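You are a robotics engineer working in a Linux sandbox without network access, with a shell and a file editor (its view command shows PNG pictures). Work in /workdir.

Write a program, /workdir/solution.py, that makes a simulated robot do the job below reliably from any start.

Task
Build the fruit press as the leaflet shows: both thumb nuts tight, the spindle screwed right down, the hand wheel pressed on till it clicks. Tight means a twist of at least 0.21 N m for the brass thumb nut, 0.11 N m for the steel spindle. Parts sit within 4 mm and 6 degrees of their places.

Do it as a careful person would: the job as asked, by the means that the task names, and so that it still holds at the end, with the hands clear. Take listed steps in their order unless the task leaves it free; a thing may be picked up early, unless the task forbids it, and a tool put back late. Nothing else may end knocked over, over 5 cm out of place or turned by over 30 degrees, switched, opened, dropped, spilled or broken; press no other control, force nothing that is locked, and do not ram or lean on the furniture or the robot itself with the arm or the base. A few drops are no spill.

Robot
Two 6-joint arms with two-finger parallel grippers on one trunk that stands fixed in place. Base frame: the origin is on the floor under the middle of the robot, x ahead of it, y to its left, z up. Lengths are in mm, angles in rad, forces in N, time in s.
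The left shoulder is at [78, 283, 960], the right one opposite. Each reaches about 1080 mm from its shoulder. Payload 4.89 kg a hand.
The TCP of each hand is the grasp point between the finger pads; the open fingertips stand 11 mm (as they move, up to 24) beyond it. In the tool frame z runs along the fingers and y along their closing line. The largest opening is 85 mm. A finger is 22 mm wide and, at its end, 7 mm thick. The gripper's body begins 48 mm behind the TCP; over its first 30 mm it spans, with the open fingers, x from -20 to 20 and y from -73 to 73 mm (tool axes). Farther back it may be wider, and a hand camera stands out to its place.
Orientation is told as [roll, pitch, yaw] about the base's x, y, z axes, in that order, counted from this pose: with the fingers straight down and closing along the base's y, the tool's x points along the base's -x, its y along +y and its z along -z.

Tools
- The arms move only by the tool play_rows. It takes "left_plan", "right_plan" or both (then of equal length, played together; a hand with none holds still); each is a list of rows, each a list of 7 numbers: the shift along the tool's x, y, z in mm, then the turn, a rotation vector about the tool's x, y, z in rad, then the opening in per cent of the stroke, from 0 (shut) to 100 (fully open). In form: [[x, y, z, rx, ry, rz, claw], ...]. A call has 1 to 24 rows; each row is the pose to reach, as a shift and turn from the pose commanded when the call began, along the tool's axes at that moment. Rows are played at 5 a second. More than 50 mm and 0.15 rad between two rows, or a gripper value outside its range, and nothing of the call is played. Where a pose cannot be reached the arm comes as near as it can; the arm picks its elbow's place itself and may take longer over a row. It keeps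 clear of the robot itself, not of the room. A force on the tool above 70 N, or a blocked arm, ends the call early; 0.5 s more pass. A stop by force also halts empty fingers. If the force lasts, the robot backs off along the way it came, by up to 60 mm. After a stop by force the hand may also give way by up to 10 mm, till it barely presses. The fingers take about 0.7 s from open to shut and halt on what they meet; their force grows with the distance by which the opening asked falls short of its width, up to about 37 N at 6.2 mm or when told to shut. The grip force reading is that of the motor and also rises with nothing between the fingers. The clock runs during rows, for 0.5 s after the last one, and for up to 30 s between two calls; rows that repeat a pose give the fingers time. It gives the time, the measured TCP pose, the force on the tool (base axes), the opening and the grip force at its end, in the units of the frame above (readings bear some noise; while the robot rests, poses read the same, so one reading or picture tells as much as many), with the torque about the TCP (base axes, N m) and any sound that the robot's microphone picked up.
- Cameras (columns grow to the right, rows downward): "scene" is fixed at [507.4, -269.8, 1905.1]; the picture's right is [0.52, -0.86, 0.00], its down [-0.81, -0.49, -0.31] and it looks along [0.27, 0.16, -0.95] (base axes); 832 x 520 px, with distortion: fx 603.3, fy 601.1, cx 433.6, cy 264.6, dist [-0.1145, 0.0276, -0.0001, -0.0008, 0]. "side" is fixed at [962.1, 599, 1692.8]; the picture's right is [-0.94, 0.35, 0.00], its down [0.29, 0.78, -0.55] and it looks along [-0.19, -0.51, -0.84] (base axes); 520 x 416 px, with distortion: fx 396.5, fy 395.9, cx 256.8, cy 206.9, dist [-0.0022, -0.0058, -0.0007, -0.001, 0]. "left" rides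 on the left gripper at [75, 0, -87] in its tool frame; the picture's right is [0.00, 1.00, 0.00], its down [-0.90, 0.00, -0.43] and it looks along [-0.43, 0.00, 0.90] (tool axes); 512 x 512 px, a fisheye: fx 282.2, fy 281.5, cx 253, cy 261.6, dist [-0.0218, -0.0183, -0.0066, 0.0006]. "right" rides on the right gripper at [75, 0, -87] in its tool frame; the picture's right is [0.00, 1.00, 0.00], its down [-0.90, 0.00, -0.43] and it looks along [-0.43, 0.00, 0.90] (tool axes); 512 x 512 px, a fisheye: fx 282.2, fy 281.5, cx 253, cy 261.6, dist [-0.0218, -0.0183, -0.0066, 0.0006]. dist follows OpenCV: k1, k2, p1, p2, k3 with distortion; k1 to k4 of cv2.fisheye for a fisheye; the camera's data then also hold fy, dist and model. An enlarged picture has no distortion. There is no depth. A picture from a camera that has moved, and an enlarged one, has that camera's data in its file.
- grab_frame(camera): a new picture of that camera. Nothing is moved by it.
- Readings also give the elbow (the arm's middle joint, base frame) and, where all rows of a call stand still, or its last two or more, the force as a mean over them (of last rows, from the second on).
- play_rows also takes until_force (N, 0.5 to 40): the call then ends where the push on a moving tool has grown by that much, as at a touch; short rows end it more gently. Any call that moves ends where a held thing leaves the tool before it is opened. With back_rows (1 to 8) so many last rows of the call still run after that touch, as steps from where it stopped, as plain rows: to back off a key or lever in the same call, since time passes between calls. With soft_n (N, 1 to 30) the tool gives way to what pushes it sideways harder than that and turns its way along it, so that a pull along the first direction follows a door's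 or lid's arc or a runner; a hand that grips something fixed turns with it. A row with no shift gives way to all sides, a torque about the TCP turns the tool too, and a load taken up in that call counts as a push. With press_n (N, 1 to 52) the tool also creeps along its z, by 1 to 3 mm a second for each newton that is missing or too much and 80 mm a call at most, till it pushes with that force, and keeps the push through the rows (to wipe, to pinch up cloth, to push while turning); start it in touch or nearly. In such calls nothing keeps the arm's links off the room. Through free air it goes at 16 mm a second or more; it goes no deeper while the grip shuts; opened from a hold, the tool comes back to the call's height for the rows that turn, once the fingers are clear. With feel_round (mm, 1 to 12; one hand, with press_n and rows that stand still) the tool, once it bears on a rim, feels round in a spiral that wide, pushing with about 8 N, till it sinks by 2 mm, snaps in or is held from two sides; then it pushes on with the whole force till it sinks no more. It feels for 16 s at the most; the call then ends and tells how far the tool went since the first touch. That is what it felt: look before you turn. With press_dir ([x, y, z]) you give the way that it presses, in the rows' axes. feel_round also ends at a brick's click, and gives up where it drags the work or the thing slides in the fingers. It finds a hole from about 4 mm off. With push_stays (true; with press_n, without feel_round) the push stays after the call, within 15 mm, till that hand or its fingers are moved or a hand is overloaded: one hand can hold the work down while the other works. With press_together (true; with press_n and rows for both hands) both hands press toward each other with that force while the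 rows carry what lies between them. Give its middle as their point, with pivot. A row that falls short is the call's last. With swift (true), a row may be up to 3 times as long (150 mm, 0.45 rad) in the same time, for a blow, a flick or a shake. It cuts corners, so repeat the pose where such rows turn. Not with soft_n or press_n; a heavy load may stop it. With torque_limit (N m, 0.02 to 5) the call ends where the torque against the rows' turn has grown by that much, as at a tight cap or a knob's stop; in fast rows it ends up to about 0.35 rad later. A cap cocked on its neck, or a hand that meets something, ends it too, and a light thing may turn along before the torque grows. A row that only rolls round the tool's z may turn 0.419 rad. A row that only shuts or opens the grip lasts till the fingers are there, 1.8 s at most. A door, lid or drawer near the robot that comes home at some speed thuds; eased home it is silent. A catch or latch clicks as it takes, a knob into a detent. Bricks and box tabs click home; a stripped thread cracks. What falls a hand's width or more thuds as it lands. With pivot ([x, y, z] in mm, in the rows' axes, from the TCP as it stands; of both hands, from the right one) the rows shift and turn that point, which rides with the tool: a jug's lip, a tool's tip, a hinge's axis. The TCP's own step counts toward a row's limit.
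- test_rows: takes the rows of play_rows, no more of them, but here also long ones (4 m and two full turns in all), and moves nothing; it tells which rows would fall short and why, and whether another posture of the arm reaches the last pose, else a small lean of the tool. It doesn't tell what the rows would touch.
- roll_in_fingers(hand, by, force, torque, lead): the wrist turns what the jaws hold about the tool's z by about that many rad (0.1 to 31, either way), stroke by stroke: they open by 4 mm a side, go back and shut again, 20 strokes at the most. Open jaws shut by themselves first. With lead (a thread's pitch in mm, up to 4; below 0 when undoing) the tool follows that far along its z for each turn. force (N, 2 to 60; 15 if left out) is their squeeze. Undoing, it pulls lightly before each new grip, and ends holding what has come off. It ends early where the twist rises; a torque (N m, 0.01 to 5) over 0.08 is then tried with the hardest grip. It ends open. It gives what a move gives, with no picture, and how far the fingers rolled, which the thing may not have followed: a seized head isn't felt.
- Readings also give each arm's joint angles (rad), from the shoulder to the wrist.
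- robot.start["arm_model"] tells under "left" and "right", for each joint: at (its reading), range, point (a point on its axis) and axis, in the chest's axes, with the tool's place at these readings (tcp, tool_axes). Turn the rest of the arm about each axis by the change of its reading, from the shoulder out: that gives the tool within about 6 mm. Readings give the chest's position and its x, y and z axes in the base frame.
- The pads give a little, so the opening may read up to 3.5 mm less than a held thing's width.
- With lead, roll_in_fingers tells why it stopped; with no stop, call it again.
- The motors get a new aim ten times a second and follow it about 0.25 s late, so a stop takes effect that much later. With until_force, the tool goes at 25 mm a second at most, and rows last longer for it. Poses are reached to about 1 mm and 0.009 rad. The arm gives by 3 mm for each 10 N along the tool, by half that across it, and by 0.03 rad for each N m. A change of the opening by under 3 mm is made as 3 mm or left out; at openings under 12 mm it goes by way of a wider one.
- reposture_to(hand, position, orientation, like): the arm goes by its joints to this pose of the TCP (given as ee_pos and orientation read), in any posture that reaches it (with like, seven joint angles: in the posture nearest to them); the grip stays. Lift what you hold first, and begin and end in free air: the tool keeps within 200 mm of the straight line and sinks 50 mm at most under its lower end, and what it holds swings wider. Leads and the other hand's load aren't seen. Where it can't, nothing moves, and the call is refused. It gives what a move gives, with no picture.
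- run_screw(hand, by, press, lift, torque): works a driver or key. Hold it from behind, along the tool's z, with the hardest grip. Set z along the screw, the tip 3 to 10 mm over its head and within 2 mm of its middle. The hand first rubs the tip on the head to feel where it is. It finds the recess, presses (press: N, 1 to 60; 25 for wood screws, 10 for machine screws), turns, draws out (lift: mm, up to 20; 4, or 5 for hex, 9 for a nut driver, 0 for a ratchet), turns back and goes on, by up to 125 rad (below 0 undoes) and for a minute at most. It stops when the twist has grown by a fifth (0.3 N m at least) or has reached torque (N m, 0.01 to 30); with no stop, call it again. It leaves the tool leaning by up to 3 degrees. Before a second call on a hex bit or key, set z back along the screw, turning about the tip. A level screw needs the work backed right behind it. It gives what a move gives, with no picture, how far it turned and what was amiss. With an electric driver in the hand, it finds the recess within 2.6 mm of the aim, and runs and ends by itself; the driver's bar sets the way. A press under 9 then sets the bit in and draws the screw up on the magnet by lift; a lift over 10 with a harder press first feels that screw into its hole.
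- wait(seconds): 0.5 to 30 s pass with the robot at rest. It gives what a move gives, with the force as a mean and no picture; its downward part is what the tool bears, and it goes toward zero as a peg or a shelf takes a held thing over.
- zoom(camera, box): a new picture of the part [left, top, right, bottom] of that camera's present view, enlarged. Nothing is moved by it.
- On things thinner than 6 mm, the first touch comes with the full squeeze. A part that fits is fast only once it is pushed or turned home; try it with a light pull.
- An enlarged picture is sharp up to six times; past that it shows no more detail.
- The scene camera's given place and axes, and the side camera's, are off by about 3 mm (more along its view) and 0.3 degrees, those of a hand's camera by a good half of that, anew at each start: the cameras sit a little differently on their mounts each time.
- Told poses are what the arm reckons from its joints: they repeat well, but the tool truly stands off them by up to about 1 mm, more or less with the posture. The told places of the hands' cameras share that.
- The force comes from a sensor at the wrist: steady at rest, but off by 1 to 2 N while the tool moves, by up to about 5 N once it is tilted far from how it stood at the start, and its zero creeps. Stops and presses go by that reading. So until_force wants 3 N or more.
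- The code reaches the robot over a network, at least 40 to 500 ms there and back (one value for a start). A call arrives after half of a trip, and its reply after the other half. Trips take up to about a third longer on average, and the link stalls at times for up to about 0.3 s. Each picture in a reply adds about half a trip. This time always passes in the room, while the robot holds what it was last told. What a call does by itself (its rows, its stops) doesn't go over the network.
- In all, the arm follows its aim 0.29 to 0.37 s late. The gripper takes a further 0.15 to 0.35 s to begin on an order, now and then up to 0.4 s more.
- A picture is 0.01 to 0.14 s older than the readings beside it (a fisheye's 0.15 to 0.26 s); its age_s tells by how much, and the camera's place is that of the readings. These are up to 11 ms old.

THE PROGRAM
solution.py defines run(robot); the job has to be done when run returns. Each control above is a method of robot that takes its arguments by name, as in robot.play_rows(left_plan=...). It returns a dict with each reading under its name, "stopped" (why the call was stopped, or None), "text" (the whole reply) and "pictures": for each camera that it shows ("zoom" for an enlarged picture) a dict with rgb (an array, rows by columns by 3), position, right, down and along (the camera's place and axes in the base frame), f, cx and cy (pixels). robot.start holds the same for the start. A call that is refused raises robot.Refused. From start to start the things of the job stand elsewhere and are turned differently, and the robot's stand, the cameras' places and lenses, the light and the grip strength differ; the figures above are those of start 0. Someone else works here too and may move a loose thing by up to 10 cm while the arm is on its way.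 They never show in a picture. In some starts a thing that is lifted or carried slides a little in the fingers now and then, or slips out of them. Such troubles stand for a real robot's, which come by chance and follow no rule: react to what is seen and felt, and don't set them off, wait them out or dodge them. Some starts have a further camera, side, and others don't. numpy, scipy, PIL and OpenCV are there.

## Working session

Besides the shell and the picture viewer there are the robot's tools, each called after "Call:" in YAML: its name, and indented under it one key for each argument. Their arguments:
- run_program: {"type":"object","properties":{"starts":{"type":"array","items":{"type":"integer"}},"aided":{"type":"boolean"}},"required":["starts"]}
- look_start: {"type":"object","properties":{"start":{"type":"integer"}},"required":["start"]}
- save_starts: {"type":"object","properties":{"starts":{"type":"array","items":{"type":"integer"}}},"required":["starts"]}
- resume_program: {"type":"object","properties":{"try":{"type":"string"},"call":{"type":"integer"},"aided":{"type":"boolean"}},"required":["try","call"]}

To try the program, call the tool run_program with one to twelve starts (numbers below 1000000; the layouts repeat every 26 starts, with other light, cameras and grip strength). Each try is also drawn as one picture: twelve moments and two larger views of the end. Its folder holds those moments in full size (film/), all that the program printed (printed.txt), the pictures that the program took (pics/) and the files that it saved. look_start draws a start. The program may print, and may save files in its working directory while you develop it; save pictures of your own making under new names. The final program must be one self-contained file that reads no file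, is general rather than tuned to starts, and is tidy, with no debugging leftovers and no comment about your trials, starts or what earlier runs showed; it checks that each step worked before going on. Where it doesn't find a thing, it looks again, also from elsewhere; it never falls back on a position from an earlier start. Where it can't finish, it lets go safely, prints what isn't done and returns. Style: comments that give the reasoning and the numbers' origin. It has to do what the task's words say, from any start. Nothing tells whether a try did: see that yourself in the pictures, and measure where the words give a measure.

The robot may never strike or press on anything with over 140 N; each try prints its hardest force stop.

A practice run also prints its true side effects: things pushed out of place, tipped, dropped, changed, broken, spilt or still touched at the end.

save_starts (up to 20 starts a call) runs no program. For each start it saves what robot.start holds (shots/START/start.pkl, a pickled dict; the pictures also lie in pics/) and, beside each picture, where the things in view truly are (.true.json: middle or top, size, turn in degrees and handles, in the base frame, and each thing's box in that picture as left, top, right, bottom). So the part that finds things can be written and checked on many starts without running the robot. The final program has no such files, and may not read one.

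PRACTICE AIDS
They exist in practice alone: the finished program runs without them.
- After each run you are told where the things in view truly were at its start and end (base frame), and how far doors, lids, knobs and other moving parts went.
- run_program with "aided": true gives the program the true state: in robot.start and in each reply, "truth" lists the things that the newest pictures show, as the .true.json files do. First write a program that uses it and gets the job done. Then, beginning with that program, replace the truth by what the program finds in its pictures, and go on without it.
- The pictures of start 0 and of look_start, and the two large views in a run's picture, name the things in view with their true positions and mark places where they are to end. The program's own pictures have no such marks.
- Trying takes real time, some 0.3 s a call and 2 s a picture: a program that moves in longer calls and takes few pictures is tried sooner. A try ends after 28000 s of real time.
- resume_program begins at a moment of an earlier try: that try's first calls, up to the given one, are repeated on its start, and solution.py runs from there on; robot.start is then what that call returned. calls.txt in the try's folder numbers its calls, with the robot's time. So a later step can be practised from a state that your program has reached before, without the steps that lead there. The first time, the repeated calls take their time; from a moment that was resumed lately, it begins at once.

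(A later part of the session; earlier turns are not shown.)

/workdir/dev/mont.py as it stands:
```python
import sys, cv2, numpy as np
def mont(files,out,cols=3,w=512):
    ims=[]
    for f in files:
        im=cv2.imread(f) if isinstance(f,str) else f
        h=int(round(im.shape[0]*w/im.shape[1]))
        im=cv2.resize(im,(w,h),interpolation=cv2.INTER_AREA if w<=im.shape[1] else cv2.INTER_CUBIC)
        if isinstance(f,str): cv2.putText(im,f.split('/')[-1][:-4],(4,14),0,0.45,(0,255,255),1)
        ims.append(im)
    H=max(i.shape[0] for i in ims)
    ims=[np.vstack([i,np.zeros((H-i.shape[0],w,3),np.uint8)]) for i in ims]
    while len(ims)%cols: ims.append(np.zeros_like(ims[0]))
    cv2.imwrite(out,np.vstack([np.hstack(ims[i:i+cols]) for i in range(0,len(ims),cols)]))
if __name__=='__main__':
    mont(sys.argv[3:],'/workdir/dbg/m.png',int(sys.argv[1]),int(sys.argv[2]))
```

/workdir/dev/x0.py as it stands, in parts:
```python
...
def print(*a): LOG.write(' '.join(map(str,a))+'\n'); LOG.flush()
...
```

```bash
cd /workdir && cat src/10_base.py src/20_shapes.py
```

```text
"""Builds the fruit press of the leaflet with two arms.

The scene camera gives a plan of the table. Every grasp and every joint is then
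measured from close by with the hand's own camera, by fitting the part's edges, and
is checked afterwards by touch and by another picture. Lengths are in mm, angles in
rad, forces in N. A pose is a 4 x 4 matrix; a part's frame has its origin under its
middle and z up. The parts' sizes were measured in the hand cameras' pictures.
"""
import itertools

import cv2
import numpy as np
from scipy.spatial.transform import Rotation

TABLE_Z = 740.0
X, Y, Z = np.eye(3)


class Trouble(Exception):
    """A step did not work; the message says what was seen or felt."""


# ---------------------------------------------------------------- poses

def pose(place=(0, 0, 0), turn=(0, 0, 0)):
    """The pose at a place, turned by a rotation vector."""
    T = np.eye(4)
    T[:3, :3] = cv2.Rodrigues(np.array(turn, float))[0]
    T[:3, 3] = place
    return T


def upright(x, y, z, yaw=0.0):
    return pose((x, y, z), yaw * Z)


def inverse(T):
    return np.linalg.inv(T)


def carry(T, points):
    return np.asarray(points, float) @ T[:3, :3].T + T[:3, 3]


def shifted(T, by):
    """T moved along the base's axes."""
    return pose(by) @ T


def turn_of(T):
    return Rotation.from_matrix(T[:3, :3]).as_rotvec()


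def yaw_of(T):
    return np.arctan2(T[1, 0] - T[0, 1], T[0, 0] + T[1, 1])


def tilt_of(T):
    return np.arccos(np.clip(T[2, 2], -1, 1))


def wrap(angle, period=2 * np.pi):
    return (angle + period / 2) % period - period / 2


def length(v):
    return np.linalg.norm(v, axis=-1)


def unit(v):
    return v / np.maximum(length(v), 1e-9)[..., None]


def apart(A, B):
    """The level distance between two poses."""
    return length(A[:2, 3] - B[:2, 3])


def heading(angle):
    return np.array([np.cos(angle), np.sin(angle), 0.0])


# ---------------------------------------------------------------- shapes

def rectangle(half_x, half_y):
    return np.array([[half_x, -half_y], [half_x, half_y], [-half_x, half_y], [-half_x, -half_y]])


def polygon(radius, sides):
    """A regular polygon with its corners on that radius and a side facing +x."""
    angles = (np.arange(sides) - 0.5) * 2 * np.pi / sides
    return radius * np.c_[np.cos(angles), np.sin(angles)]


def octagon(to_flat):
    return polygon(to_flat / np.cos(np.pi / 8), 8)


class Shape:
    """A thing's edges, to find it in pictures, and its convex solids, to keep clear of it.

    An edge sample holds a point, its tangent, the normals of the two faces that meet
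    there, and whether it shows as a crease when both faces are in view. Otherwise it
    counts only where it is the outline.
    """

    def __init__(self, period=0.0):
        self.period = period            # it looks the same after this turn; 0: it is round
        self.edges = np.zeros((0, 13))
        self.rods = []                  # cylinders: their outline depends on the viewpoint
        self.planes = np.zeros((0, 4))
        self.starts = []                # each solid's first plane
        self.skin = np.zeros((0, 3))    # points all over the solids

    def sweep(self, outline, profile, at=np.eye(4), creases=(), step=4.0):
        """Edges of a profile of (outward, z) swept round a polygon, or round the z axis.

        The profile runs anticlockwise round the material; creases are its indices.
        """
        profile = np.array(profile, float)
        along = unit(np.diff(profile, axis=0))
        faces = np.c_[along[:, 1], -along[:, 0]]
        for i, (out, z) in enumerate(profile[1:-1], 1):
            if outline is None:
                angles = np.linspace(0, 2 * np.pi, max(20, int(2 * np.pi * out / step)), endpoint=False)
                normal = np.array([heading(a) for a in angles])
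                points = normal * out + z * Z
                if abs(along[i, 0]) < 1e-6 and profile[i + 1, 1] - z > 6:
                    self.rods.append((carry(at, [z * Z, profile[i + 1, 1] * Z]), out))
            else:
                corners = np.c_[outline, np.zeros(len(outline))]
                sides = np.cross(unit(np.roll(corners, -1, 0) - corners), Z)
                before = np.roll(sides, 1, 0)
                corners = corners + out * (sides + before) / (1 + (sides * before).sum(1))[:, None] + z * Z
                runs = [self._run(a, b, step) for a, b in zip(corners, np.roll(corners, -1, 0))]
                points = np.vstack(runs)
                normal = np.repeat(sides, [len(run) for run in runs], 0)
                rise = profile[i + 1, 1] - z
                if abs(along[i, 0]) < 1e-6 and rise > 10:
                    for corner, a, b in zip(corners, sides, before):
                        self._add(at, self._run(corner, corner + rise * Z, step), Z, a, b, False)
            a, b = (normal * face[0] + Z * face[1] for face in faces[i - 1:i + 1])
            self._add(at, points, np.cross(Z, normal), a, b, i in creases)
        return self

    def line(self, start, end, step=4.0):
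        """An edge that shows from anywhere above."""
        start, end = np.array(start, float), np.array(end, float)
        self._add(np.eye(4), self._run(start, end, step), unit(end - start), Z, Z, True)
        return self

    @staticmethod
    def _run(a, b, step):
        count = max(4, int(length(b - a) / step))
        return a + (b - a) * ((np.arange(count) + 1) / (count + 1))[:, None]

    def _add(self, at, points, tangent, a, b, crease):
        ways = [np.broadcast_to(v, points.shape) @ at[:3, :3].T for v in (tangent, a, b)]
        self.edges = np.vstack([self.edges, np.c_[(carry(at, points), *ways, np.full(len(points), crease))]])

    def solid(self, outline, low, high, at=np.eye(4), step=5.0):
        """An upright prism on a convex polygon."""
        corners = np.c_[outline, np.zeros(len(outline))]
        ahead = np.roll(corners, -1, 0)
        normals = np.vstack([np.cross(unit(ahead - corners), Z), Z, -Z]) @ at[:3, :3].T
        anchors = carry(at, np.vstack([corners, high * Z, low * Z]))
        self.starts.append(len(self.planes))
        self.planes = np.vstack([self.planes, np.c_[normals, -(normals * anchors).sum(1)]])
        rim = np.vstack([np.linspace(a, b, int(length(b - a) / step) + 1, endpoint=False)
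                         for a, b in zip(corners, ahead)])
        middle = corners.mean(0)
        depth = int(length(rim - middle).min() / step) + 1
        skin = [rim + z * Z for z in np.linspace(low, high, int((high - low) / step) + 2)]
        skin += [(middle + (rim - middle) * k / depth + z * Z)[::max(1, depth // max(k, 1))]
                 for k in range(depth) for z in (low, high)]
        self.skin = np.vstack([self.skin, carry(at, np.vstack(skin))])
        self.bounds = self.skin.min(0), self.skin.max(0)
        return self

    def box(self, xs, ys, zs, step=5.0):
        outline = rectangle(abs(xs[1] - xs[0]) / 2, abs(ys[1] - ys[0]) / 2) + [np.mean(xs), np.mean(ys)]
        return self.solid(outline, min(zs), max(zs), step=step)

    def wall(self, inner, outer, low, high, sides):
        """A ring of prisms, with these distances from the axis to its flats."""
        half = np.tan(np.pi / sides)
        piece = np.array([[inner, -inner * half], [outer, -outer * half], [outer, outer * half], [inner, inner * half]])
        for k in range(sides):
            self.solid(piece, low, high, upright(0, 0, 0, 2 * np.pi * k / sides), step=8.0)
        return self

    def distance(self, points, limit):
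        """How near the points (in the shape's frame) come to the solids, up to limit."""
        points = points[((points > self.bounds[0] - limit) & (points < self.bounds[1] + limit)).all(1)]
        if not len(points):
            return limit
        heights = self.planes[:, :3] @ points.T + self.planes[:, 3:]
        return min(limit, np.maximum.reduceat(heights, self.starts).min())

    def hides(self, points, eye, skin):
        """Which points the solids, grown by skin, hide from the eye (all in the shape's frame)."""
        if not self.starts:
            return np.zeros(len(points), bool)
        height = self.planes[:, :3] @ points.T + self.planes[:, 3:] - skin
        slope = self.planes[:, :3] @ (eye - points).T
        crossing = -height / np.where(np.abs(slope) < 1e-9, 1e-9, slope)
        enters = np.maximum.reduceat(np.where(slope <= -1e-9, crossing, 0), self.starts)
        leaves = np.minimum.reduceat(np.where(slope > -1e-9, crossing, 1), self.starts)
        return (np.maximum(enters, 0) < np.minimum(leaves, 1)).any(0)

    def outline(self, eye):
        """Points and tangents of the edges that face the eye (in the shape's frame)."""
        points, tangents, a, b = (self.edges[:, k:k + 3] for k in (0, 3, 6, 9))
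        sight = unit(eye - points)
        front_a, front_b = (a * sight).sum(1) > 0, (b * sight).sum(1) > 0
        shown = (front_a != front_b) | (front_a & front_b & (self.edges[:, 12] > 0))
        points, tangents = [points[shown]], [tangents[shown]]
        for ends, radius in self.rods:
            axis = unit(ends[1] - ends[0])
            across = np.cross(axis, eye - ends[0])
            if length(across) > 2.5 * radius:
                near = radius / length(across)
                for side in (1, -1):
                    out = side * np.sqrt(1 - near ** 2) * unit(across) + near * np.cross(unit(across), axis)
                    points.append(self._run(*ends, 3.0) + radius * out)
                    tangents.append(np.tile(axis, (len(points[-1]), 1)))
        return np.vstack(points), np.vstack(tangents)


def slab(height, bevel=0.4, low=0.0, out=0.0):
    """The profile of a flat part with a bevelled top edge; its top's edge is index 3."""
    return [(out - 1, low), (out, low), (out, height - bevel), (out - bevel, height), (out - bevel - 1, height)]


def hole(radius, top):
    """The profile of a hole's mouth; its edge is index 1."""
    return [(radius + 1, top), (radius, top), (radius, top - 1)]


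# Heights are counted from each part's own foot.
POST_X, SHOULDER, STUD_TOP = 85.0, 165.0, 199.0
FLOOR, BOSS = 36.0, 42.0                # the pan's floor and the octagon on it
RING_H, SLOT_R, SLOT_FLOOR = 16.0, 50.0, 4.0
STAVE_H, HOOP_H, HOOP_ROOF = 95.0, 14.0, 2.0
PLATE_H, BAR_H, BUSH_H, NUT_H = 104.0, 18.0, 21.0, 14.0
COLLAR_LOW, COLLAR_TOP, SPINDLE_H, COLLAR_R = 36.0, 54.0, 66.0, 13.0
WHEEL_H, BLOCK_H, BLOCK_FLOOR = 22.0, 33.0, 6.0
RACK_H, RACK_FLOOR, RACK_SLOTS = 22.0, 8.0, (-63.0, -21.0, 21.0, 63.0)
TABLE_HALF = np.array([350.0, 600.0])


def pan_shape():
    """The posts stand on the x axis and the spout points along -y."""
    pan = Shape(2 * np.pi)
    pan.sweep(None, [(100, 30), (102.3, 31), (104.1, 47.6), (103.2, 48.8), (101, 48.8)], step=6)
    pan.edges = pan.edges[(np.abs(pan.edges[:, 0]) > 20) | (pan.edges[:, 1] > 0)]
    pan.sweep(octagon(40), [(0, FLOOR), (0, BOSS), (-1, BOSS)], creases=[1])
    for side in (1, -1):
        at = pose(side * POST_X * X)
        pan.sweep(None, [(6, 90), (7.5, 90), (7.5, SHOULDER), (6, SHOULDER)], at, creases=[2])
        pan.sweep(None, [(3, SHOULDER), (3.8, SHOULDER), (3.8, 196.5), (3, STUD_TOP), (2, STUD_TOP)], at, creases=[3])
        pan.solid(polygon(7.5, 12), FLOOR, SHOULDER, at).solid(polygon(3.8, 8), SHOULDER, STUD_TOP - 0.5, at)
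        pan.line((side * 14, -106, 47), (side * 14, -126, 47))
    pan.edges = pan.edges[np.abs(pan.edges[:, 2] - 90) > 0.1]
    pan.line((-11, -126, FLOOR), (11, -126, FLOOR))
    pan.solid(polygon(102, 24), 30, FLOOR, step=12).solid(octagon(40), FLOOR, BOSS, step=12)
    pan.solid(polygon(94, 16), 0, 30, step=12)      # round all the feet
    return pan.wall(100.3, 103, FLOOR, 48.5, 24).box((-14, 14), (-126, -102), (33, 47))


def ring_shape():
    ring = Shape(np.pi / 4)
    ring.sweep(octagon(50), [(0, 0), (9, 0), (9, RING_H), (-9, RING_H), (-9, 0), (0, 0)], creases=[2, 3])
    for k in range(8):
        ring.sweep(rectangle(5.45, 16.5), hole(0, RING_H), upright(0, 0, 0, k * np.pi / 4) @ pose(SLOT_R * X),
                   creases=[1], step=7)
    return ring.wall(41, 59, 0, RING_H, 8)


def stave_shape():
    stave = Shape(np.pi)
    profile = [(-3, 0), (-1.5, 0), (0, 3), (0, STAVE_H - 3), (-1.5, STAVE_H), (-3, STAVE_H)]
    stave.sweep(rectangle(15, 4), profile, creases=[3], step=2.5)
    return stave.solid(rectangle(15, 4), 3, STAVE_H - 3).solid(rectangle(13.5, 2.5), 0, STAVE_H)


def hoop_shape():
    profile = [(59, 0), (60.5, 0), (60.5, 13), (59.5, HOOP_H), (43.4, HOOP_H), (42.4, 13), (42.4, 0), (44, 0)]
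    return Shape().sweep(None, profile, creases=[3, 4]).wall(42.6, 59.8, 0, HOOP_H - 0.5, 24)


def plate_shape():
    plate = Shape().sweep(None, slab(14, 1, out=40), creases=[3])
    plate.sweep(None, [(19, 14), (18, 14), (8, 20)], creases=[1])
    plate.sweep(None, [(9, 19), (8, 20), (8, PLATE_H - 1), (7, PLATE_H), (6, PLATE_H)], creases=[3])
    return plate.solid(polygon(40, 20), 0, 13.5, step=8).solid(polygon(8, 12), 14, PLATE_H - 0.5)


def bar_shape():
    bar = Shape(np.pi).sweep(rectangle(100, 14), slab(BAR_H), creases=[3])
    for side in (1, -1):
        bar.sweep(None, hole(4.8, BAR_H), pose(side * POST_X * X), creases=[1])
    bar.sweep(None, [(12, BAR_H), (12, BUSH_H), (7.3, BUSH_H), (6.3, BUSH_H - 1)], creases=[1, 2], step=2.5)
    return bar.solid(rectangle(100, 14), 0, BAR_H).solid(polygon(12, 12), BAR_H, BUSH_H)


def nut_shape():
    profile = [(7, 0), (8, 0), (8, 4.5), (13.7, 4.5), (14.4, 5.2), (14.4, 13.2), (13.7, NUT_H), (4.2, NUT_H), (4.2, 13)]
    nut = Shape().sweep(None, profile, creases=[6, 7], step=2)
    return nut.solid(polygon(14.3, 16), 5, NUT_H - 0.3).solid(polygon(8, 12), 0, 5)


def spindle_shape():
    profile = [(2, 0), (3.8, 0), (4.8, 1), (4.8, 7), (5.5, 8), (5.5, COLLAR_LOW), (12.8, COLLAR_LOW),
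               (12.8, COLLAR_TOP), (6, COLLAR_TOP), (6, SPINDLE_H - 1), (5, SPINDLE_H), (4, SPINDLE_H)]
    spindle = Shape().sweep(None, profile, creases=[6, 7, 10], step=2)
    spindle.solid(polygon(4.8, 8), 0.5, COLLAR_LOW).solid(polygon(6, 12), COLLAR_TOP, SPINDLE_H - 0.5)
    return spindle.solid(polygon(12.8, 16), COLLAR_LOW, COLLAR_TOP)


def wheel_shape():
    tube = [(37 + 4.7 * np.cos(a), 4.7 + 4.7 * np.sin(a)) for a in np.arange(-5, 14) * np.pi / 8]
    wheel = Shape().sweep(None, tube)
    wheel.sweep(None, [(13, 9), (12.4, 10), (12.4, 19.5), (11.5, 21), (8, WHEEL_H), (0, WHEEL_H + 0.5)], step=2.5)
    return wheel.wall(33, 41, 0.5, 9, 16).solid(polygon(12.4, 12), 0, 20.5).solid(polygon(33, 12), 2, 7, step=10)


def block_shape():
    block = Shape(np.pi / 2).sweep(rectangle(25, 25), slab(BLOCK_H), creases=[3])
    block.sweep(rectangle(7, 7), hole(0, BLOCK_H), creases=[1])
    return block.wall(7, 25, 0, BLOCK_H, 4)


def rack_shape():
    rack = Shape(np.pi).sweep(rectangle(25, 84), slab(RACK_H), creases=[3])
    return rack.solid(rectangle(25, 84), 0, RACK_H, step=8)


def leaflet_shape():
    """An A3 sheet that faces -x, leaning back by 28 degrees; the origin is its lower edge's middle."""
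    back, top = 142.0, 264.0
    corners = [(0, 210, 0), (0, -210, 0), (back, -210, top), (back, 210, top)]
    leaflet = Shape(2 * np.pi)
    for start, end in zip(corners, corners[1:] + corners[:1]):
        leaflet.line(start, end, step=8)
    return leaflet.solid(np.array([[0, 0], [back + 70, 0], [back, top]]), -210, 210, pose(turn=X * np.pi / 2), step=30)


def table_shape():
    table = Shape(np.pi)
    corners = np.c_[rectangle(*TABLE_HALF), np.zeros(4)]
    for k in (1, 2, 3):                 # the far edge meets the wall and hardly shows
        table.line(corners[k], corners[(k + 1) % 4], step=10)
    return table


SHAPES = {"pan": pan_shape(), "ring": ring_shape(), "stave": stave_shape(), "hoop": hoop_shape(),
          "plate": plate_shape(), "bar": bar_shape(), "nut": nut_shape(), "spindle": spindle_shape(),
          "wheel": wheel_shape(), "block": block_shape(), "rack": rack_shape(), "leaflet": leaflet_shape(),
          "table": table_shape()}


# ---------------------------------------------------------------- the gripper, in tool axes

FULL_GAP = 85.3
CAMERA = pose((75, 0, -87))
CAMERA[:3, :3] = np.array([[0, 1, 0], [-0.9026, 0, -0.4305], [-0.4305, 0, 0.9026]]).T


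def fingertip(gap):
    """How far the tips stand beyond the TCP: they swing on 57.5 mm links, from 11 mm when open."""
    return np.sqrt(57.5 ** 2 - (gap / 2 - 5.5) ** 2) - 32.9


GRIPPERS = {}


def gripper_shape(gap):
    """The hand with its camera at this opening; its edges are those of the pads."""
    gap = min(round(gap), FULL_GAP) if gap < FULL_GAP - 0.5 else FULL_GAP
    if gap not in GRIPPERS:
        g, t = gap / 2, fingertip(gap)
        hand = Shape()
        for s in (1, -1):
            hand.box((-11, 11), (s * g, s * (g + 7)), (t - 37.5, t), step=4)
            hand.box((-7.5, 7.5), (s * (g + 7), s * (g + 13.5)), (t - 40, t - 6))
            hand.box((-16, 16), (s * (g + 1), s * (g + 14)), (t - 56, t - 39), step=6)
            elbow = np.array([s * (57 + 0.22 * g), -65 - 0.45 * g])
            links = ((s * (g + 14), t - 46), (s * (g + 27), t - 50), 13.5), \
                    ((s * (g + 27), t - 50), elbow, 13.5), ((s * (g + 7), t - 52), (s * 13, -80), 19.5)
            for start, end, half in links:
                start, end = np.array(start), np.array(end)
                way = unit(end - start)
                axes = np.array([way, [-way[1], way[0]]])
                outline = rectangle(length(end - start) / 2 + 3, 7) @ axes + (start + end) / 2
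                hand.solid(outline, -half, half, pose(turn=np.ones(3) * 2 * np.pi / 27 ** 0.5), step=6)
        hand.box((-15, 15), (-24, 24), (-80, -48), step=7).box((-20, 20), (-44, 44), (-95, -62), step=7)
        hand.solid(polygon(39, 16), -200, -95, step=9).box((-56, -31), (-18, 18), (-120, -80), step=7)
        hand.solid(rectangle(16, 15), -27, -1, CAMERA, step=7).box((35, 70), (-8, 8), (-124, -100), step=8)
        GRIPPERS[gap] = hand
    return GRIPPERS[gap]


def pads_shape():
    """The open pads' edges that the hand's camera sees: a gauge for how it sits on its mount."""
    pads, g, t = Shape(), FULL_GAP / 2, fingertip(FULL_GAP)
    for s in (1, -1):
        for start, end in (((-11, g, t - 36), (-11, g, t - 5)), ((-6, g, t), (6, g, t)),
                           ((11, g + 1.25, t - 37), (11, g + 1.25, t - 5)),
                           ((11, g + 6.6, t - 37), (11, g + 6.6, t - 5)),
                           ((11, g + 1.3, t - 37.2), (11, g + 6.6, t - 37.2)),
                           ((9.8, g, t - 1.2), (9.8, g + 6.6, t - 1.2))):
            pads.line(np.array(start) * [1, s, 1], np.array(end) * [1, s, 1], step=1.2)
    pads.edges[:, 6:12] = np.tile(-Z, 2)
    return pads
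```

```bash
cd /workdir && cat src/30_vision.py
```

```text
# ---------------------------------------------------------------- pictures

def sample(image, pixels):
    """Bilinear values at pixels (... x 2); zero outside the image."""
    flat = np.clip(pixels, -1e4, 1e4).reshape(-1, 2).astype(np.float32)
    padded = np.resize(flat, (-(-len(flat) // 512), 512, 2))
    values = cv2.remap(image, padded, None, cv2.INTER_LINEAR)
    return values.reshape(-1, *image.shape[2:])[:len(flat)].reshape(*pixels.shape[:-1], *image.shape[2:])


def edge_field(image, blur, faint=1.2):
    """Per pixel (cos, sin) of twice the edge's direction, fading out under a slope of faint.

    All clear edges count alike, so that neither the light nor the colours matter.
    """
    dx, dy = (cv2.Sobel(image, cv2.CV_32F, k, 1 - k, scale=1 / 8) for k in (1, 0))
    xx, yy, xy = ((a * b).mean(2) for a, b in ((dx, dx), (dy, dy), (dx, dy)))
    power = xx + yy
    local = cv2.GaussianBlur(power, (0, 0), 2.5)    # dividing by it thins wide, soft edges
    field = np.dstack([xx - yy, 2 * xy]) / (0.6 * power + 0.4 * local + faint ** 2)[..., None]
    return cv2.GaussianBlur(field, (0, 0), blur)


def doubled(tangents):
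    """What edge_field gives on edges that run along these 2-D tangents."""
    t = unit(tangents)
    return np.stack([t[..., 1] ** 2 - t[..., 0] ** 2, -2 * t[..., 0] * t[..., 1]], -1)


def camera_pose(picture):
    T = pose(picture["position"])
    T[:3, :3] = Rotation.from_matrix(np.array([picture[k] for k in ("right", "down", "along")]).T).as_matrix()
    return T


class View:
    """An undistorted picture with its camera; a hand's view also knows the tool's pose."""

    def __init__(self, rgb, camera, f, centre, known=None):
        self.rgb, self.f, self.centre = rgb, f, np.array(centre, float)
        self.camera, self.tool, self.blockers = camera, None, []
        self.known = np.ones(rgb.shape[:2], np.float32) if known is None else known
        # The root evens out the grain and the contrast between dark and bright places.
        self.image = cv2.GaussianBlur(16 * np.sqrt(rgb.astype(np.float32)), (0, 0), 0.8)
        self.fields = {}

    @property
    def eye(self):
        return self.camera[:3, 3]

    def project(self, points):
        local = (points - self.eye) @ self.camera[:3, :3]
        return local[..., :2] / np.maximum(local[..., 2:], 1e-3) * self.f + self.centre

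    def inside(self, pixels):
        return sample(self.known, pixels) > 0.99

    def pixel_size(self, point):
        return (point - self.eye) @ self.camera[:3, 2] / self.f

    def field(self, shrink):
        if shrink not in self.fields:
            small = cv2.resize(self.image, None, fx=1 / shrink, fy=1 / shrink, interpolation=cv2.INTER_AREA)
            self.fields[shrink] = edge_field(small, 0.8)
        return self.fields[shrink]

    def visible(self, shape, T, others=()):
        """The edge points and tangents of a shape at T that neither it nor the others hide."""
        eye = carry(inverse(T), self.eye)
        points, tangents = shape.outline(eye)
        keep = ~shape.hides(points, eye, -0.45)
        points, tangents = carry(T, points[keep]), tangents[keep] @ T[:3, :3].T
        keep = self.inside(self.project(points))
        for other, at, skin in [(*other, 0.8) for other in others] + self.blockers:
            into = inverse(at)
            keep[keep] = ~other.hides(carry(into, points[keep]), carry(into, self.eye), skin)
        return points[keep], tangents[keep]

    def plan(self, low, size, cell, z):
        """The picture laid flat on the plane at height z, with where it is known; rows run along y."""
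        xs, ys = (low[k] + cell * np.arange(size[k]) for k in (0, 1))
        points = np.stack([*np.meshgrid(xs, ys), np.full(size[::-1], z)], -1)
        coarse = cell / self.pixel_size(points[size[1] // 2, size[0] // 2])
        image = cv2.GaussianBlur(self.image, (0, 0), coarse / 2.5) if coarse > 2 else self.image
        pixels = self.project(points)
        return sample(image, pixels), cv2.erode(np.uint8(self.inside(pixels)), np.ones((5, 5)))


def stitch(pictures):
    """One view from enlarged pictures of one camera; they share its axes, but not their exposure."""
    f = np.median([p["f"] for p in pictures])
    boxes = np.array([(np.array([[0, 0], p["rgb"].shape[1::-1]]) - [p["cx"], p["cy"]]) * f / p["f"] for p in pictures])
    centre = -boxes[:, 0].min(0)
    size = tuple(int(n) for n in boxes[:, 1].max(0) + centre)
    total, weight = np.zeros((*size[::-1], 3), np.float32), np.zeros(size[::-1], np.float32)
    for p in pictures:
        scale = f / p["f"]
        warp = np.c_[scale * np.eye(2), centre - scale * np.array([p["cx"], p["cy"]])]
        ramps = [np.clip(np.minimum(np.arange(n), np.arange(n)[::-1]) - 2, 0, 40) for n in p["rgb"].shape[:2]]
        share = cv2.warpAffine(np.outer(*ramps).astype(np.float32), warp, size)
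        tile = cv2.warpAffine(p["rgb"].astype(np.float32), warp, size)
        shared = (share > 0) & (weight > 0)
        if shared.sum() > 500:
            tile *= np.median(total[shared] / weight[shared, None] / np.maximum(tile[shared], 1), 0)
        total += tile * share[..., None]
        weight += share
    known = cv2.erode(np.float32(weight > 0), np.ones((7, 7)))
    return View(total / np.maximum(weight, 1e-6)[..., None], camera_pose(pictures[0]), f, centre, known)


# ---------------------------------------------------------------- finding shapes in pictures

def spot(view, shape, rest, low, high, yaws=None, cell=2.0, count=6):
    """Likely poses, best first, of a shape that lies as in rest anywhere between low and high.

    Its edges are matched, height by height, with the picture laid flat at that height.
    """
    middle = np.r_[(np.array(low) + high) / 2, TABLE_Z]
    eye = carry(inverse(rest), Z * (view.eye[2] - TABLE_Z))
    points, tangents = shape.outline(eye)
    keep = ~shape.hides(points, eye, -0.45)
    points, tangents = carry(rest, points[keep]), tangents[keep] @ rest[:3, :3].T
    # Heights are lumped as far as the slant of the view allows: one cell of parallax.
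    slant = (length(middle[:2] - view.eye[:2]) + length(np.subtract(high, low)) / 3) / (view.eye[2] - TABLE_Z)
    layers = np.round(points[:, 2] * slant / (2 * cell))
    half = int(length(points[:, :2]).max() / cell) + 2
    origin = np.array(low) - half * cell
    size = [cv2.getOptimalDFTSize(int((high[k] - low[k]) / cell) + 2 * half + 1) for k in (0, 1)]
    spectra = {}
    for layer in np.unique(layers):
        flat, known = view.plan(origin, size, cell, TABLE_Z + points[layers == layer, 2].mean())
        spectra[layer] = cv2.dft(edge_field(flat, 0.7, 2.5) * known[..., None])
    if yaws is None:
        period = shape.period if rest[2, 2] > 0.9 else 2 * np.pi
        yaws = np.linspace(0, period, int(period * half / 2.5) + 1, endpoint=False)
    span = tuple(slice(half, half + int((high[k] - low[k]) / cell) + 1) for k in (1, 0))
    best = best_yaw = None
    for yaw in yaws:
        turn = upright(0, 0, 0, yaw)
        cells = np.round(carry(turn, points)[:, :2] / cell).astype(int)
        ways = doubled(carry(turn, tangents)[:, :2])
        total = 0
        for layer, spectrum in spectra.items():
            kernel, own = np.zeros_like(spectrum), layers == layer
            np.add.at(kernel, (cells[own, 1], cells[own, 0]), ways[own])
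            total = total + cv2.mulSpectrums(spectrum, cv2.dft(kernel), 0, conjB=True)
        score = cv2.idft(total, flags=cv2.DFT_SCALE)[span][..., 0] / len(points)
        if best is None:
            best, best_yaw = score.copy(), np.full(score.shape, yaw)
        best_yaw[score > best] = yaw
        best = np.maximum(best, score)
    rows, columns = np.nonzero(best >= cv2.dilate(best, np.ones((7, 7))))
    order = np.argsort(-best[rows, columns])[:count]
    return [upright(low[0] + cell * c, low[1] + cell * r, TABLE_Z, best_yaw[r, c]) @ rest
            for r, c in zip(rows[order], columns[order])]


def flows(view, points, frame):
    """Pixels that the points move per mm along, and per rad about, the frame's axes: n x 2 x 6."""
    axes, arms = frame[:3, :3].T, points - frame[:3, 3]
    moves = [np.broadcast_to(axis, points.shape) for axis in axes] + [np.cross(axis, arms) for axis in axes]
    pixels = view.project(points)
    return np.stack([(view.project(points + 1e-4 * move) - pixels) / 1e-4 for move in moves], -1)


def nudged(T, frame, change):
    return frame @ pose(change[:3], change[3:]) @ inverse(frame) @ T


def settle(view, shape, T, frame, spans, others):
    """The best match on a grid of shifts and turns of the frame, within spans."""
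    points, tangents = view.visible(shape, T, others)
    if len(points) < 12:
        return T
    thin = slice(None, None, len(points) // 250 + 1)
    points, tangents = points[thin], tangents[thin]
    ways = doubled(view.project(points + 0.1 * tangents) - view.project(points))
    reach = np.sqrt((flows(view, points, frame) ** 2).sum(1).mean(0)) * spans      # in pixels
    shrink = 1
    while np.prod(2 * np.floor(reach / (1.5 * shrink)) + 1) > 6000:
        shrink *= 2
    steps = np.floor(reach / (1.5 * shrink)).astype(int)
    grids = [np.arange(-n, n + 1) / max(n, 1) * span for n, span in zip(steps, spans)]
    shifts = np.array(list(itertools.product(*grids[:3]))) @ frame[:3, :3].T
    found = []
    for turn in itertools.product(*grids[3:]):
        turned = carry(nudged(np.eye(4), frame, np.r_[0, 0, 0, turn]), points)
        pixels = (view.project(turned + shifts[:, None]) + 0.5) / shrink - 0.5
        scores = (sample(view.field(shrink), pixels) * ways).sum(2).mean(1)
        found.append((scores.max(), np.r_[shifts[scores.argmax()] @ frame[:3, :3], turn]))
    T = nudged(T, frame, max(found, key=lambda pair: pair[0])[1])
    return settle(view, shape, T, frame, spans / np.maximum(steps, 1) * 1.5 * (steps > 0), others) if shrink > 1 else T


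def nearest_edges(view, points, tangents, reach):
    """Each point's normal in the picture, how far along it an edge lies, and how clear that is (0 to 1)."""
    pixels = view.project(points)
    along = unit(view.project(points + 0.1 * tangents) - pixels)
    normals = along[:, ::-1] * [1, -1]
    offsets = np.arange(-reach - 1, reach + 1.01, 0.5)
    line = sum(sample(view.image, (pixels + k * along)[:, None] + offsets[:, None] * normals[:, None])
               for k in (-2, 0, 2)) / 3
    slope, offsets = length(line[:, 2:] - line[:, :-2]), offsets[1:-1]
    peak = (slope[:, 1:-1] >= slope[:, 2:]) & (slope[:, 1:-1] >= slope[:, :-2])
    k = np.argmax(peak * slope[:, 1:-1] * np.exp(-0.5 * (offsets[1:-1] / reach) ** 2), 1)
    n = np.arange(len(k))
    a, b, c = slope[n, k], slope[n, k + 1], slope[n, k + 2]
    offset = offsets[k + 1] + 0.25 * np.clip((a - c) / np.minimum(a - 2 * b + c, -1e-6), -2, 2)
    return normals, offset, peak[n, k] * b ** 2 / (b ** 2 + 16)


def fit(view, shape, T, spans, frame=None, others=()):
    """The pose near T that fits the picture best, and the share of its edges that were found.

    spans are how far it may be off: three shifts and three turns of the frame (its own if none).
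    """
    spans = np.array(spans, float)
    frame = T if frame is None else frame
    start = T
    T = settle(view, shape, T, frame, spans, others)
    for reach in (5, 3, 2):
        points, tangents = view.visible(shape, T, others)
        if len(points) < 12:
            return start, 0.0
        normals, offset, clear = nearest_edges(view, points, tangents, reach)
        slopes = np.einsum("ni,nik->nk", normals, flows(view, points, frame)) * spans
        moved = inverse(frame) @ T @ inverse(start) @ frame
        so_far = np.r_[moved[:3, 3], turn_of(moved)] / np.maximum(spans, 1e-9) * (spans > 0)
        change = np.zeros(6)
        for _ in range(6):
            # Neighbouring samples err together, so all of them count as 40, good to a pixel each.
            weight = clear / (1 + ((offset - slopes @ change) / (0.35 * reach)) ** 2) * min(1, 40 / len(points))
            change = np.linalg.solve(slopes.T * weight @ slopes + 4 * np.eye(6), slopes.T * weight @ offset - 4 * so_far)
        T = nudged(T, frame, change * spans)
    points, tangents = view.visible(shape, T, others)
    if len(points) < 12:
        return start, 0.0
    _, offset, clear = nearest_edges(view, points, tangents, 5)
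    tolerance = max(1.2, 0.35 / view.pixel_size(T[:3, 3]))
    return T, float(np.mean(clear / (1 + (offset / tolerance) ** 4)))
```

```bash
cd /workdir && cat src/40_arm.py; cat dev/lib.py dev/build.py dev/collect.py
```

```text
# ---------------------------------------------------------------- the arms

# Link lengths, from the joints' axes in robot.start["arm_model"].
UPPER_ARM, FOREARM, WRIST_SIDE, WRIST_LINK, TOOL_LENGTH = 425.0, 392.0, 127.0, 100.0, 242.0
ROLL_LIMIT = 2.95       # the last joint ends at 3.05
ROW_MM, ROW_RAD, MAX_ROWS = 40.0, 0.13, 20      # under play_rows' limits, and under half a turn a call


def tool_axes(facing, lean=0.0):
    """The tool turned so that its camera looks toward facing, the fingers leaning that way by lean."""
    return pose(turn=facing * Z) @ pose(turn=-lean * Y) @ pose(turn=np.pi * Y)


class Arm:
    """One arm: what it reaches, how it moves, and its camera."""

    def __init__(self, robot, side):
        self.robot, self.side = robot, side
        self.sign = 1 if side == "left" else -1
        start = robot.start
        self.base = np.array(start["chest position"]) + start["arm_model"][side]["point"][0]
        self.lens = (start["pictures"].get(side) or robot.grab_frame(camera=side)["pictures"][side])
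        self.mount = CAMERA
        self.bias, self.biases = np.zeros(3), []    # from the pose readings to the camera's steadier ones
        self.reply = start
        self.aim = self.measured                    # the commanded pose, from which rows are counted
        self.opening = self.gap
        self.adrift = False                         # a stop or a press has left the aim uncertain
        self.held, self.hold = None, None           # the thing in the fingers and its pose in tool axes

    # -- readings

    @property
    def measured(self):
        T = pose(self.reply[self.side + "_ee_pos"] + self.bias)
        T[:3, :3] = Rotation.from_euler("xyz", self.reply[self.side + "_orientation"]).as_matrix() * [-1, 1, -1]
        return T

    @property
    def gap(self):
        return self.reply[self.side + "_finger_gap"]

    @property
    def force(self):
        return np.array(self.reply[self.side + "_wrist_force"])

    @property
    def torque(self):
        return np.array(self.reply[self.side + "_ft_torque"])

    # -- kinematics, in the posture the arms start in: elbow up, wrist ahead

    def _wrist(self, place, along):
        """The wrist's middle from the base, the normal of the arm's plane, and the last link's way."""
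        wrist = place - TOOL_LENGTH * along - self.base
        swing = np.arctan2(wrist[1], wrist[0]) + self.sign * np.arcsin(min(1, WRIST_SIDE / length(wrist[:2])))
        normal = heading(swing + np.pi / 2)
        return wrist, normal, unit(np.cross(along, normal))

    def roll(self, T):
        """The last joint's angle at this tool pose."""
        link = self._wrist(T[:3, 3], T[:3, 2])[2]
        return np.arctan2(T[:3, 1] @ link, -T[:3, 0] @ link)

    def spare(self, T):
        """By how many mm the arm is short of full stretch; below 0 where it cannot take the pose."""
        wrist, normal, link = self._wrist(T[:3, 3], T[:3, 2])
        stretch = length(wrist - WRIST_LINK * link + self.sign * WRIST_SIDE * normal)
        if abs(T[:3, 2] @ normal) > 0.92 or abs(self.roll(T)) > ROLL_LIMIT or stretch < 200:
            return -100.0
        return UPPER_ARM + FOREARM - stretch

    def joints(self, T):
        """Middles of the balls, 58 mm in radius, that cover the wrist and the end of the forearm."""
        wrist, normal, link = self._wrist(T[:3, 3], T[:3, 2])
        second = wrist - WRIST_LINK * link
        first = second + self.sign * WRIST_SIDE * normal
        stretch = min(length(first), UPPER_ARM + FOREARM - 1)
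        bend = np.arccos((UPPER_ARM ** 2 + stretch ** 2 - FOREARM ** 2) / (2 * UPPER_ARM * stretch))
        elbow = carry(pose(turn=-bend * normal), UPPER_ARM * unit(first))
        chain = [wrist, second, first, first + 0.6 * (elbow - first)]
        return self.base + np.vstack([np.linspace(a, b, 4) for a, b in zip(chain, chain[1:])])

    def between(self, A, B, mm=ROW_MM, rad=ROW_RAD):
        """Poses from A (left out) to B on a straight line, the last joint never passing its stop."""
        rolls = self.roll(A), self.roll(B)
        swing = np.arccos(np.clip(A[:3, 2] @ B[:3, 2], -1, 1))
        count = int(max(length(B[:3, 3] - A[:3, 3]) / mm, swing / rad, abs(rolls[1] - rolls[0]) / rad)) + 1
        while True:
            poses = [A]
            for s in np.arange(1, count) / count:
                T = pose(A[:3, 3] + s * (B[:3, 3] - A[:3, 3]))
                along = unit(A[:3, 2] + s * (B[:3, 2] - A[:3, 2]))
                link = self._wrist(T[:3, 3], along)[2]
                x = carry(pose(turn=(rolls[0] + s * (rolls[1] - rolls[0])) * along), -link)
                T[:3, :3] = np.c_[x, np.cross(along, x), along]
                poses.append(T)
            poses.append(B)
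            if count > 150 or all(length(turn_of(inverse(a) @ b)) < 1.1 * rad for a, b in zip(poses, poses[1:])):
                return poses[1:]
            count += 1 + count // 4

    def within_reach(self, T, spare=14.0):
        """T, drawn toward the arm's base as far as it has to be."""
        for _ in range(8):
            short = spare - self.spare(T)
            if short <= 0 or short > 100 + spare - 1e-6:
                break
            T = shifted(T, unit((self.base - T[:3, 3]) * [1, 1, 0]) * (short + 1))
        return T

    # -- moving

    def rows(self, poses):
        steps = [inverse(self.aim) @ T for T in poses]
        share = float(np.clip(100 * self.opening / 85, 0, 100))
        return [[*map(float, step[:3, 3]), *map(float, turn_of(step)), share] for step in steps]

    def heard(self, reply, aim=None):
        """Takes in a reply; aim is the commanded pose if the call ran through freely."""
        self.reply = reply
        if aim is None:
            self.aim, self.adrift = self.measured, True
        else:
            self.aim = aim

    def play(self, poses, **options):
        """Plays the poses as rows; gives why it stopped, or None."""
        for first in range(0, len(poses), MAX_ROWS):
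            part = poses[first:first + MAX_ROWS]
            reply = self.robot.play_rows(**{self.side + "_plan": self.rows(part)}, **options)
            yielding = "press_n" in options or "soft_n" in options
            self.heard(reply, None if reply["stopped"] or yielding else part[-1])
            if reply["stopped"]:
                return reply["stopped"]
        return None

    def move(self, *goals, mm=ROW_MM, rad=ROW_RAD, **options):
        """Goes through the goals and comes to rest, which takes two more rows."""
        poses = [self.aim]
        for goal in goals:
            poses += self.between(poses[-1], goal, mm, rad)
        return self.play(poses[1:] + [poses[-1]] * 2, **options)

    def free_move(self, *goals, **options):
        """A move through free air. The pose read at its end tells where the aim truly is."""
        stopped = self.move(*goals, **options)
        if stopped:
            raise Trouble(f"the {self.side} arm was stopped on its way: {stopped}")
        # A reading errs by 0.3 mm, so a sure aim takes over only a quarter of the difference.
        miss = inverse(self.aim) @ self.measured
        share = 1.0 if self.adrift or length(miss[:3, 3]) > 1.5 else 0.25
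        self.aim, self.adrift = self.aim @ pose(share * miss[:3, 3], share * turn_of(miss)), False

    def set_gap(self, opening, rows=4):
        self.opening = opening
        return self.play([self.aim] * rows)

    # -- its camera

    def look(self, points, margin=12.0):
        """An enlarged picture round these points."""
        local = carry(inverse(self.aim @ self.mount), np.array(points, float).reshape(-1, 3))
        pictures = [self._zoom(local, margin)]
        return self._view(pictures)

    def _zoom(self, local, margin):
        off_axis = np.minimum(np.arctan2(length(local[:, :2]), local[:, 2]), 0.85)
        pixels = self.lens["f"] * off_axis[:, None] * unit(local[:, :2]) + [self.lens["cx"], self.lens["cy"]]
        low, high = pixels.min(0), pixels.max(0)
        # Past six times a picture gains nothing: 43 is half of a sixth of its width.
        half = max(43, (high - low).max() / 2 + self.lens["f"] * margin / length(local).min())
        box = np.clip([(low + high) / 2 - half, (low + high) / 2 + half], 0, self.lens["rgb"].shape[1::-1])
        return self.robot.zoom(camera=self.side, box=[int(edge) for edge in box.ravel()])["pictures"]["zoom"]

    def _view(self, pictures):
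        first = pictures[0]
        view = stitch(pictures) if len(pictures) > 1 else \
            View(first["rgb"], camera_pose(first), first["f"], (first["cx"], first["cy"]))
        view.tool = view.camera @ inverse(CAMERA)
        view.camera = view.tool @ self.mount
        view.blockers = [(gripper_shape(self.gap), view.tool, 0.7)]
        miss = view.tool[:3, 3] - self.reply[self.side + "_ee_pos"]
        if length(miss) < 2.5:
            self.biases.append(miss)
            self.bias = np.median(self.biases, 0)
        return view

    def calibrate(self):
        """The camera sits some 2 mm off its told place; its picture of the open pads tells how."""
        pads = pads_shape()
        local = carry(inverse(CAMERA), pads.edges[:, :3])
        view = self._view([self._zoom(local[side * local[:, 0] > 0], 7.0) for side in (1, -1)])
        view.camera, view.blockers = CAMERA, []
        T, _ = fit(view, pads, np.eye(4), [6, 6, 6, 0, 0, 0])
        T, quality = fit(view, pads, T, [1.5, 1.5, 1.5, 0.004, 0.004, 0.004])
        if quality > 0.55:
            self.mount = inverse(T) @ CAMERA
        return quality > 0.55

import glob, sys, pickle, time, json
import numpy as np, cv2
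np.set_printoptions(suppress=True,precision=2,linewidth=200)
for f in sorted(glob.glob('/workdir/src/*.py')): exec(compile(open(f).read(),f,'exec'))
sys.path.insert(0,'/workdir/dev')
from mont import mont
def vz(z,mount=None):
    v=View(z['rgb'],camera_pose(z),z['f'],(z['cx'],z['cy'])); v.tool=v.camera@inverse(CAMERA)
    if mount is not None: v.camera=v.tool@mount
    return v
def overlay(v,items,k=1.0,txt=None):
    im=cv2.resize(np.uint8(np.clip(v.rgb[:,:,::-1],0,255)),None,fx=k,fy=k,interpolation=cv2.INTER_CUBIC)
    for j,it in enumerate(items):
        P=it if isinstance(it,np.ndarray) else v.visible(*it)[0]
        for u in v.project(P):
            if np.abs(u).max()<9000: cv2.circle(im,tuple(np.int32(((u+.5)*k-.5)*16)),13,[(0,255,255),(255,0,255),(255,255,0),(0,0,255)][j%4],-1,cv2.LINE_AA,4)
    if txt: cv2.putText(im,txt,(4,18),0,0.6,(0,0,0),3); cv2.putText(im,txt,(4,18),0,0.6,(255,255,255),1)
    return im
def six(T): return np.r_[T[:3,3],np.degrees(turn_of(T))]
import glob,sys
src=''.join(open(f).read() for f in sorted(glob.glob('/workdir/src/*.py')))
for extra in sys.argv[1:]: src+='\n\n'+open('/workdir/dev/'+extra).read()
open('/workdir/solution.py','w').write(src.rstrip('\n')+'\n')
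import pickle
def scene_tiles(robot, lens):
    C=camera_pose(lens); H,W=lens['rgb'].shape[:2]
    xs,ys=np.meshgrid(np.arange(540,1260,30),np.arange(-800,640,30))
    loc=carry(inverse(C),np.c_[xs.ravel(),ys.ravel(),np.full(xs.size,TABLE_Z)])
    px=cv2.projectPoints(loc,np.zeros(3),np.zeros(3),np.array([[lens['f'],0,lens['cx']],[0,lens['fy'],lens['cy']],[0,0,1]]),np.array(lens['dist'],float))[0].reshape(-1,2)
    px=px[((px>0)&(px<[W,H])).all(1)]
    zoom=np.median(loc[:,2])/lens['f']/0.9; size=np.array([W,H])/zoom
    low,high=px.min(0),px.max(0); n=np.ceil((high-low-0.1*size)/(0.9*size)).astype(int)
    out=[]
    for x in np.linspace(low[0],max(low[0],high[0]-size[0]),n[0]):
        for y in np.linspace(low[1],max(low[1],high[1]-size[1]),n[1]):
            if ((px>[x,y]+0.05*size)&(px<[x,y]+0.95*size)).all(1).any():
                out.append(robot.zoom(camera='scene',box=[int(x),int(y),int(min(W,x+size[0])),int(min(H,y+size[1]))])['pictures']['zoom'])
    return out
def run(robot):
    D={'truth':robot.start['truth'],'views':[]}
    arms={s:Arm(robot,s) for s in ('left','right')}
    for s,a in arms.items():
        a.free_move(pose((340,a.sign*560,1050))@tool_axes(0))
        D[s+'_ok']=a.calibrate(); D[s]=a.mount
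    D['tiles']=scene_tiles(robot,robot.start['pictures']['scene'])
    T=robot.grab_frame(camera='scene')['truth']
    D['truth']=T+[t for t in D['truth'] if t['centre'] not in [u['centre'] for u in T]]
    def shot(a,name,c,z,rad,facing=0):
        H=a.within_reach(pose((c[0],c[1],z))@tool_axes(facing))
        a.free_move(a.within_reach(pose((*a.aim[:2,3],1000))@tool_axes(0)),a.within_reach(pose((c[0],c[1],1000))@tool_axes(facing)),H)
        v=a.look([c],rad); D['views'].append(dict(name=name,rgb=v.rgb,camera=v.camera,f=v.f,centre=v.centre,tool=v.tool,gap=a.gap,side=a.side,c=c))
    n=0
    for t in D['truth']:
        k=t['name'].split()[-1]; c=t['centre']
        if k=='ring':
            for f in (-1.5,1.5): shot(arms['right'],k,c,850,80,f)
        if k in('hoop','spindle'): shot(arms['right'],k,c,c[2]+100,80 if k=='hoop' else 50)
        if k=='nut' and n==0: n=1; shot(arms['right'],k,c,880,45)
        if k=='plate': shot(arms['right'],k,c,910,70)
        if k=='pan': shot(arms['right'],k,[c[0],c[1],780],980,135)
    arms['right'].free_move(pose((*arms['right'].aim[:2,3],1000))@tool_axes(0),pose((340,-560,1050))@tool_axes(0))
    st=[t for t in D['truth'] if 'stave' in t['name']]
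    for t in (st[1],st[-2]): shot(arms['left'],'stave',[*t['centre'][:2],810],910,70,np.radians(t['yaw']))
    for t in D['truth']:
        if 'bar' in t['name']: shot(arms['left'],'bar',t['centre'],910,120)
    pickle.dump(D,open('data.pkl','wb'))
```

```bash
cd /workdir && cat dev/mont.py; ls runs/008_start3 runs/008_start3/pics | head -60; python3 -c "
import pickle
D=pickle.load(open('runs/008_start3/data.pkl','rb'))
print(D.keys())
for t in D['truth']: print(t)
print(len(D['tiles']), D['left_ok'],D['right_ok'])
print([v['name'] for v in D['views']])
"
```

```text
import sys, cv2, numpy as np
def mont(files,out,cols=3,w=512):
    ims=[]
    for f in files:
        im=cv2.imread(f) if isinstance(f,str) else f
        h=int(round(im.shape[0]*w/im.shape[1]))
        im=cv2.resize(im,(w,h),interpolation=cv2.INTER_AREA if w<=im.shape[1] else cv2.INTER_CUBIC)
        if isinstance(f,str): cv2.putText(im,f.split('/')[-1][:-4],(4,14),0,0.45,(0,255,255),1)
        ims.append(im)
    H=max(i.shape[0] for i in ims)
    ims=[np.vstack([i,np.zeros((H-i.shape[0],w,3),np.uint8)]) for i in ims]
    while len(ims)%cols: ims.append(np.zeros_like(ims[0]))
    cv2.imwrite(out,np.vstack([np.hstack(ims[i:i+cols]) for i in range(0,len(ims),cols)]))
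if __name__=='__main__':
    mont(sys.argv[3:],'/workdir/dbg/m.png',int(sys.argv[1]),int(sys.argv[2]))
runs/008_start3:
calls.txt
data.pkl
film
film.png
pics
printed.txt
solution.py

runs/008_start3/pics:
000_left.json
000_left.png
000_right.json
000_right.png
000_scene.json
000_scene.png
000_side.json
000_side.png
002_zoom.json
002_zoom.png
003_zoom.json
003_zoom.png
006_zoom.json
006_zoom.png
007_zoom.json
007_zoom.png
008_zoom.json
008_zoom.png
009_zoom.json
009_zoom.png
010_zoom.json
010_zoom.png
011_zoom.json
011_zoom.png
012_zoom.json
012_zoom.png
013_zoom.json
013_zoom.png
014_scene.json
014_scene.png
018_zoom.json
018_zoom.png
020_zoom.json
020_zoom.png
025_zoom.json
025_zoom.png
029_zoom.json
029_zoom.png
032_zoom.json
032_zoom.png
034_zoom.json
034_zoom.png
037_zoom.json
037_zoom.png
041_zoom.json
041_zoom.png
043_zoom.json
043_zoom.png
046_zoom.json
046_zoom.png
dict_keys(['truth', 'views', 'left_ok', 'left', 'right_ok', 'right', 'tiles'])
{'name': 'green press pan', 'centre': [784.0, -10.0, 839.0], 'size': [208.0, 230.0, 199.0], 'yaw': -90.0, 'tilt': 0, 'foot_top_z': [740.0, 939.0]}
{'name': 'slotted basket ring', 'centre': [845.0, -259.0, 748.0], 'size': [118.0, 118.0, 16.0], 'yaw': -96.0, 'tilt': 0, 'foot_top_z': [740.0, 756.0]}
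{'name': 'oak stave', 'centre': [753.0, 320.0, 795.0], 'size': [30.0, 8.0, 95.0], 'yaw': 1.0, 'tilt': 0, 'foot_top_z': [748.0, 843.0]}
{'name': 'oak stave', 'centre': [753.0, 278.0, 795.0], 'size': [30.0, 8.0, 95.0], 'yaw': 1.0, 'tilt': 0, 'foot_top_z': [748.0, 843.0]}
{'name': 'oak stave', 'centre': [754.0, 236.0, 795.0], 'size': [30.0, 8.0, 95.0], 'yaw': 1.0, 'tilt': 0, 'foot_top_z': [748.0, 843.0]}
{'name': 'oak stave', 'centre': [754.0, 194.0, 795.0], 'size': [30.0, 8.0, 95.0], 'yaw': 1.0, 'tilt': 0, 'foot_top_z': [748.0, 843.0]}
{'name': 'oak stave', 'centre': [912.0, 301.0, 795.0], 'size': [30.0, 8.0, 95.0], 'yaw': 15.0, 'tilt': 0, 'foot_top_z': [748.0, 843.0]}
{'name': 'oak stave', 'centre': [923.0, 261.0, 795.0], 'size': [30.0, 8.0, 95.0], 'yaw': 15.0, 'tilt': 0, 'foot_top_z': [748.0, 843.0]}
{'name': 'oak stave', 'centre': [934.0, 220.0, 795.0], 'size': [30.0, 8.0, 95.0], 'yaw': 15.0, 'tilt': 0, 'foot_top_z': [748.0, 843.0]}
{'name': 'oak stave', 'centre': [945.0, 180.0, 795.0], 'size': [30.0, 8.0, 95.0], 'yaw': 15.0, 'tilt': 0, 'foot_top_z': [748.0, 843.0]}
{'name': 'steel top hoop', 'centre': [872.0, -460.0, 747.0], 'size': [121.0, 121.0, 14.0], 'yaw': -92.0, 'tilt': 0, 'foot_top_z': [740.0, 754.0]}
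{'name': 'press plate', 'centre': [624.0, -218.0, 792.0], 'size': [80.0, 80.0, 104.0], 'yaw': -178.0, 'tilt': 0, 'foot_top_z': [740.0, 844.0]}
{'name': 'green cross bar', 'centre': [647.0, 269.0, 750.0], 'size': [200.0, 28.0, 21.0], 'yaw': -75.0, 'tilt': 0, 'foot_top_z': [740.0, 761.0]}
{'name': 'brass thumb nut', 'centre': [653.0, -347.0, 747.0], 'size': [29.0, 29.0, 14.0], 'yaw': -37.0, 'tilt': 0, 'foot_top_z': [740.0, 754.0]}
{'name': 'brass thumb nut', 'centre': [622.0, -147.0, 747.0], 'size': [29.0, 29.0, 14.0], 'yaw': -91.0, 'tilt': 0, 'foot_top_z': [740.0, 754.0]}
{'name': 'steel spindle', 'centre': [725.0, -178.0, 753.0], 'size': [26.0, 26.0, 66.0], 'yaw': -111.0, 'tilt': 90, 'foot_top_z': [737.0, 768.0]}
6 True True
['pan', 'ring', 'ring', 'hoop', 'plate', 'nut', 'spindle', 'stave', 'stave', 'bar']
```

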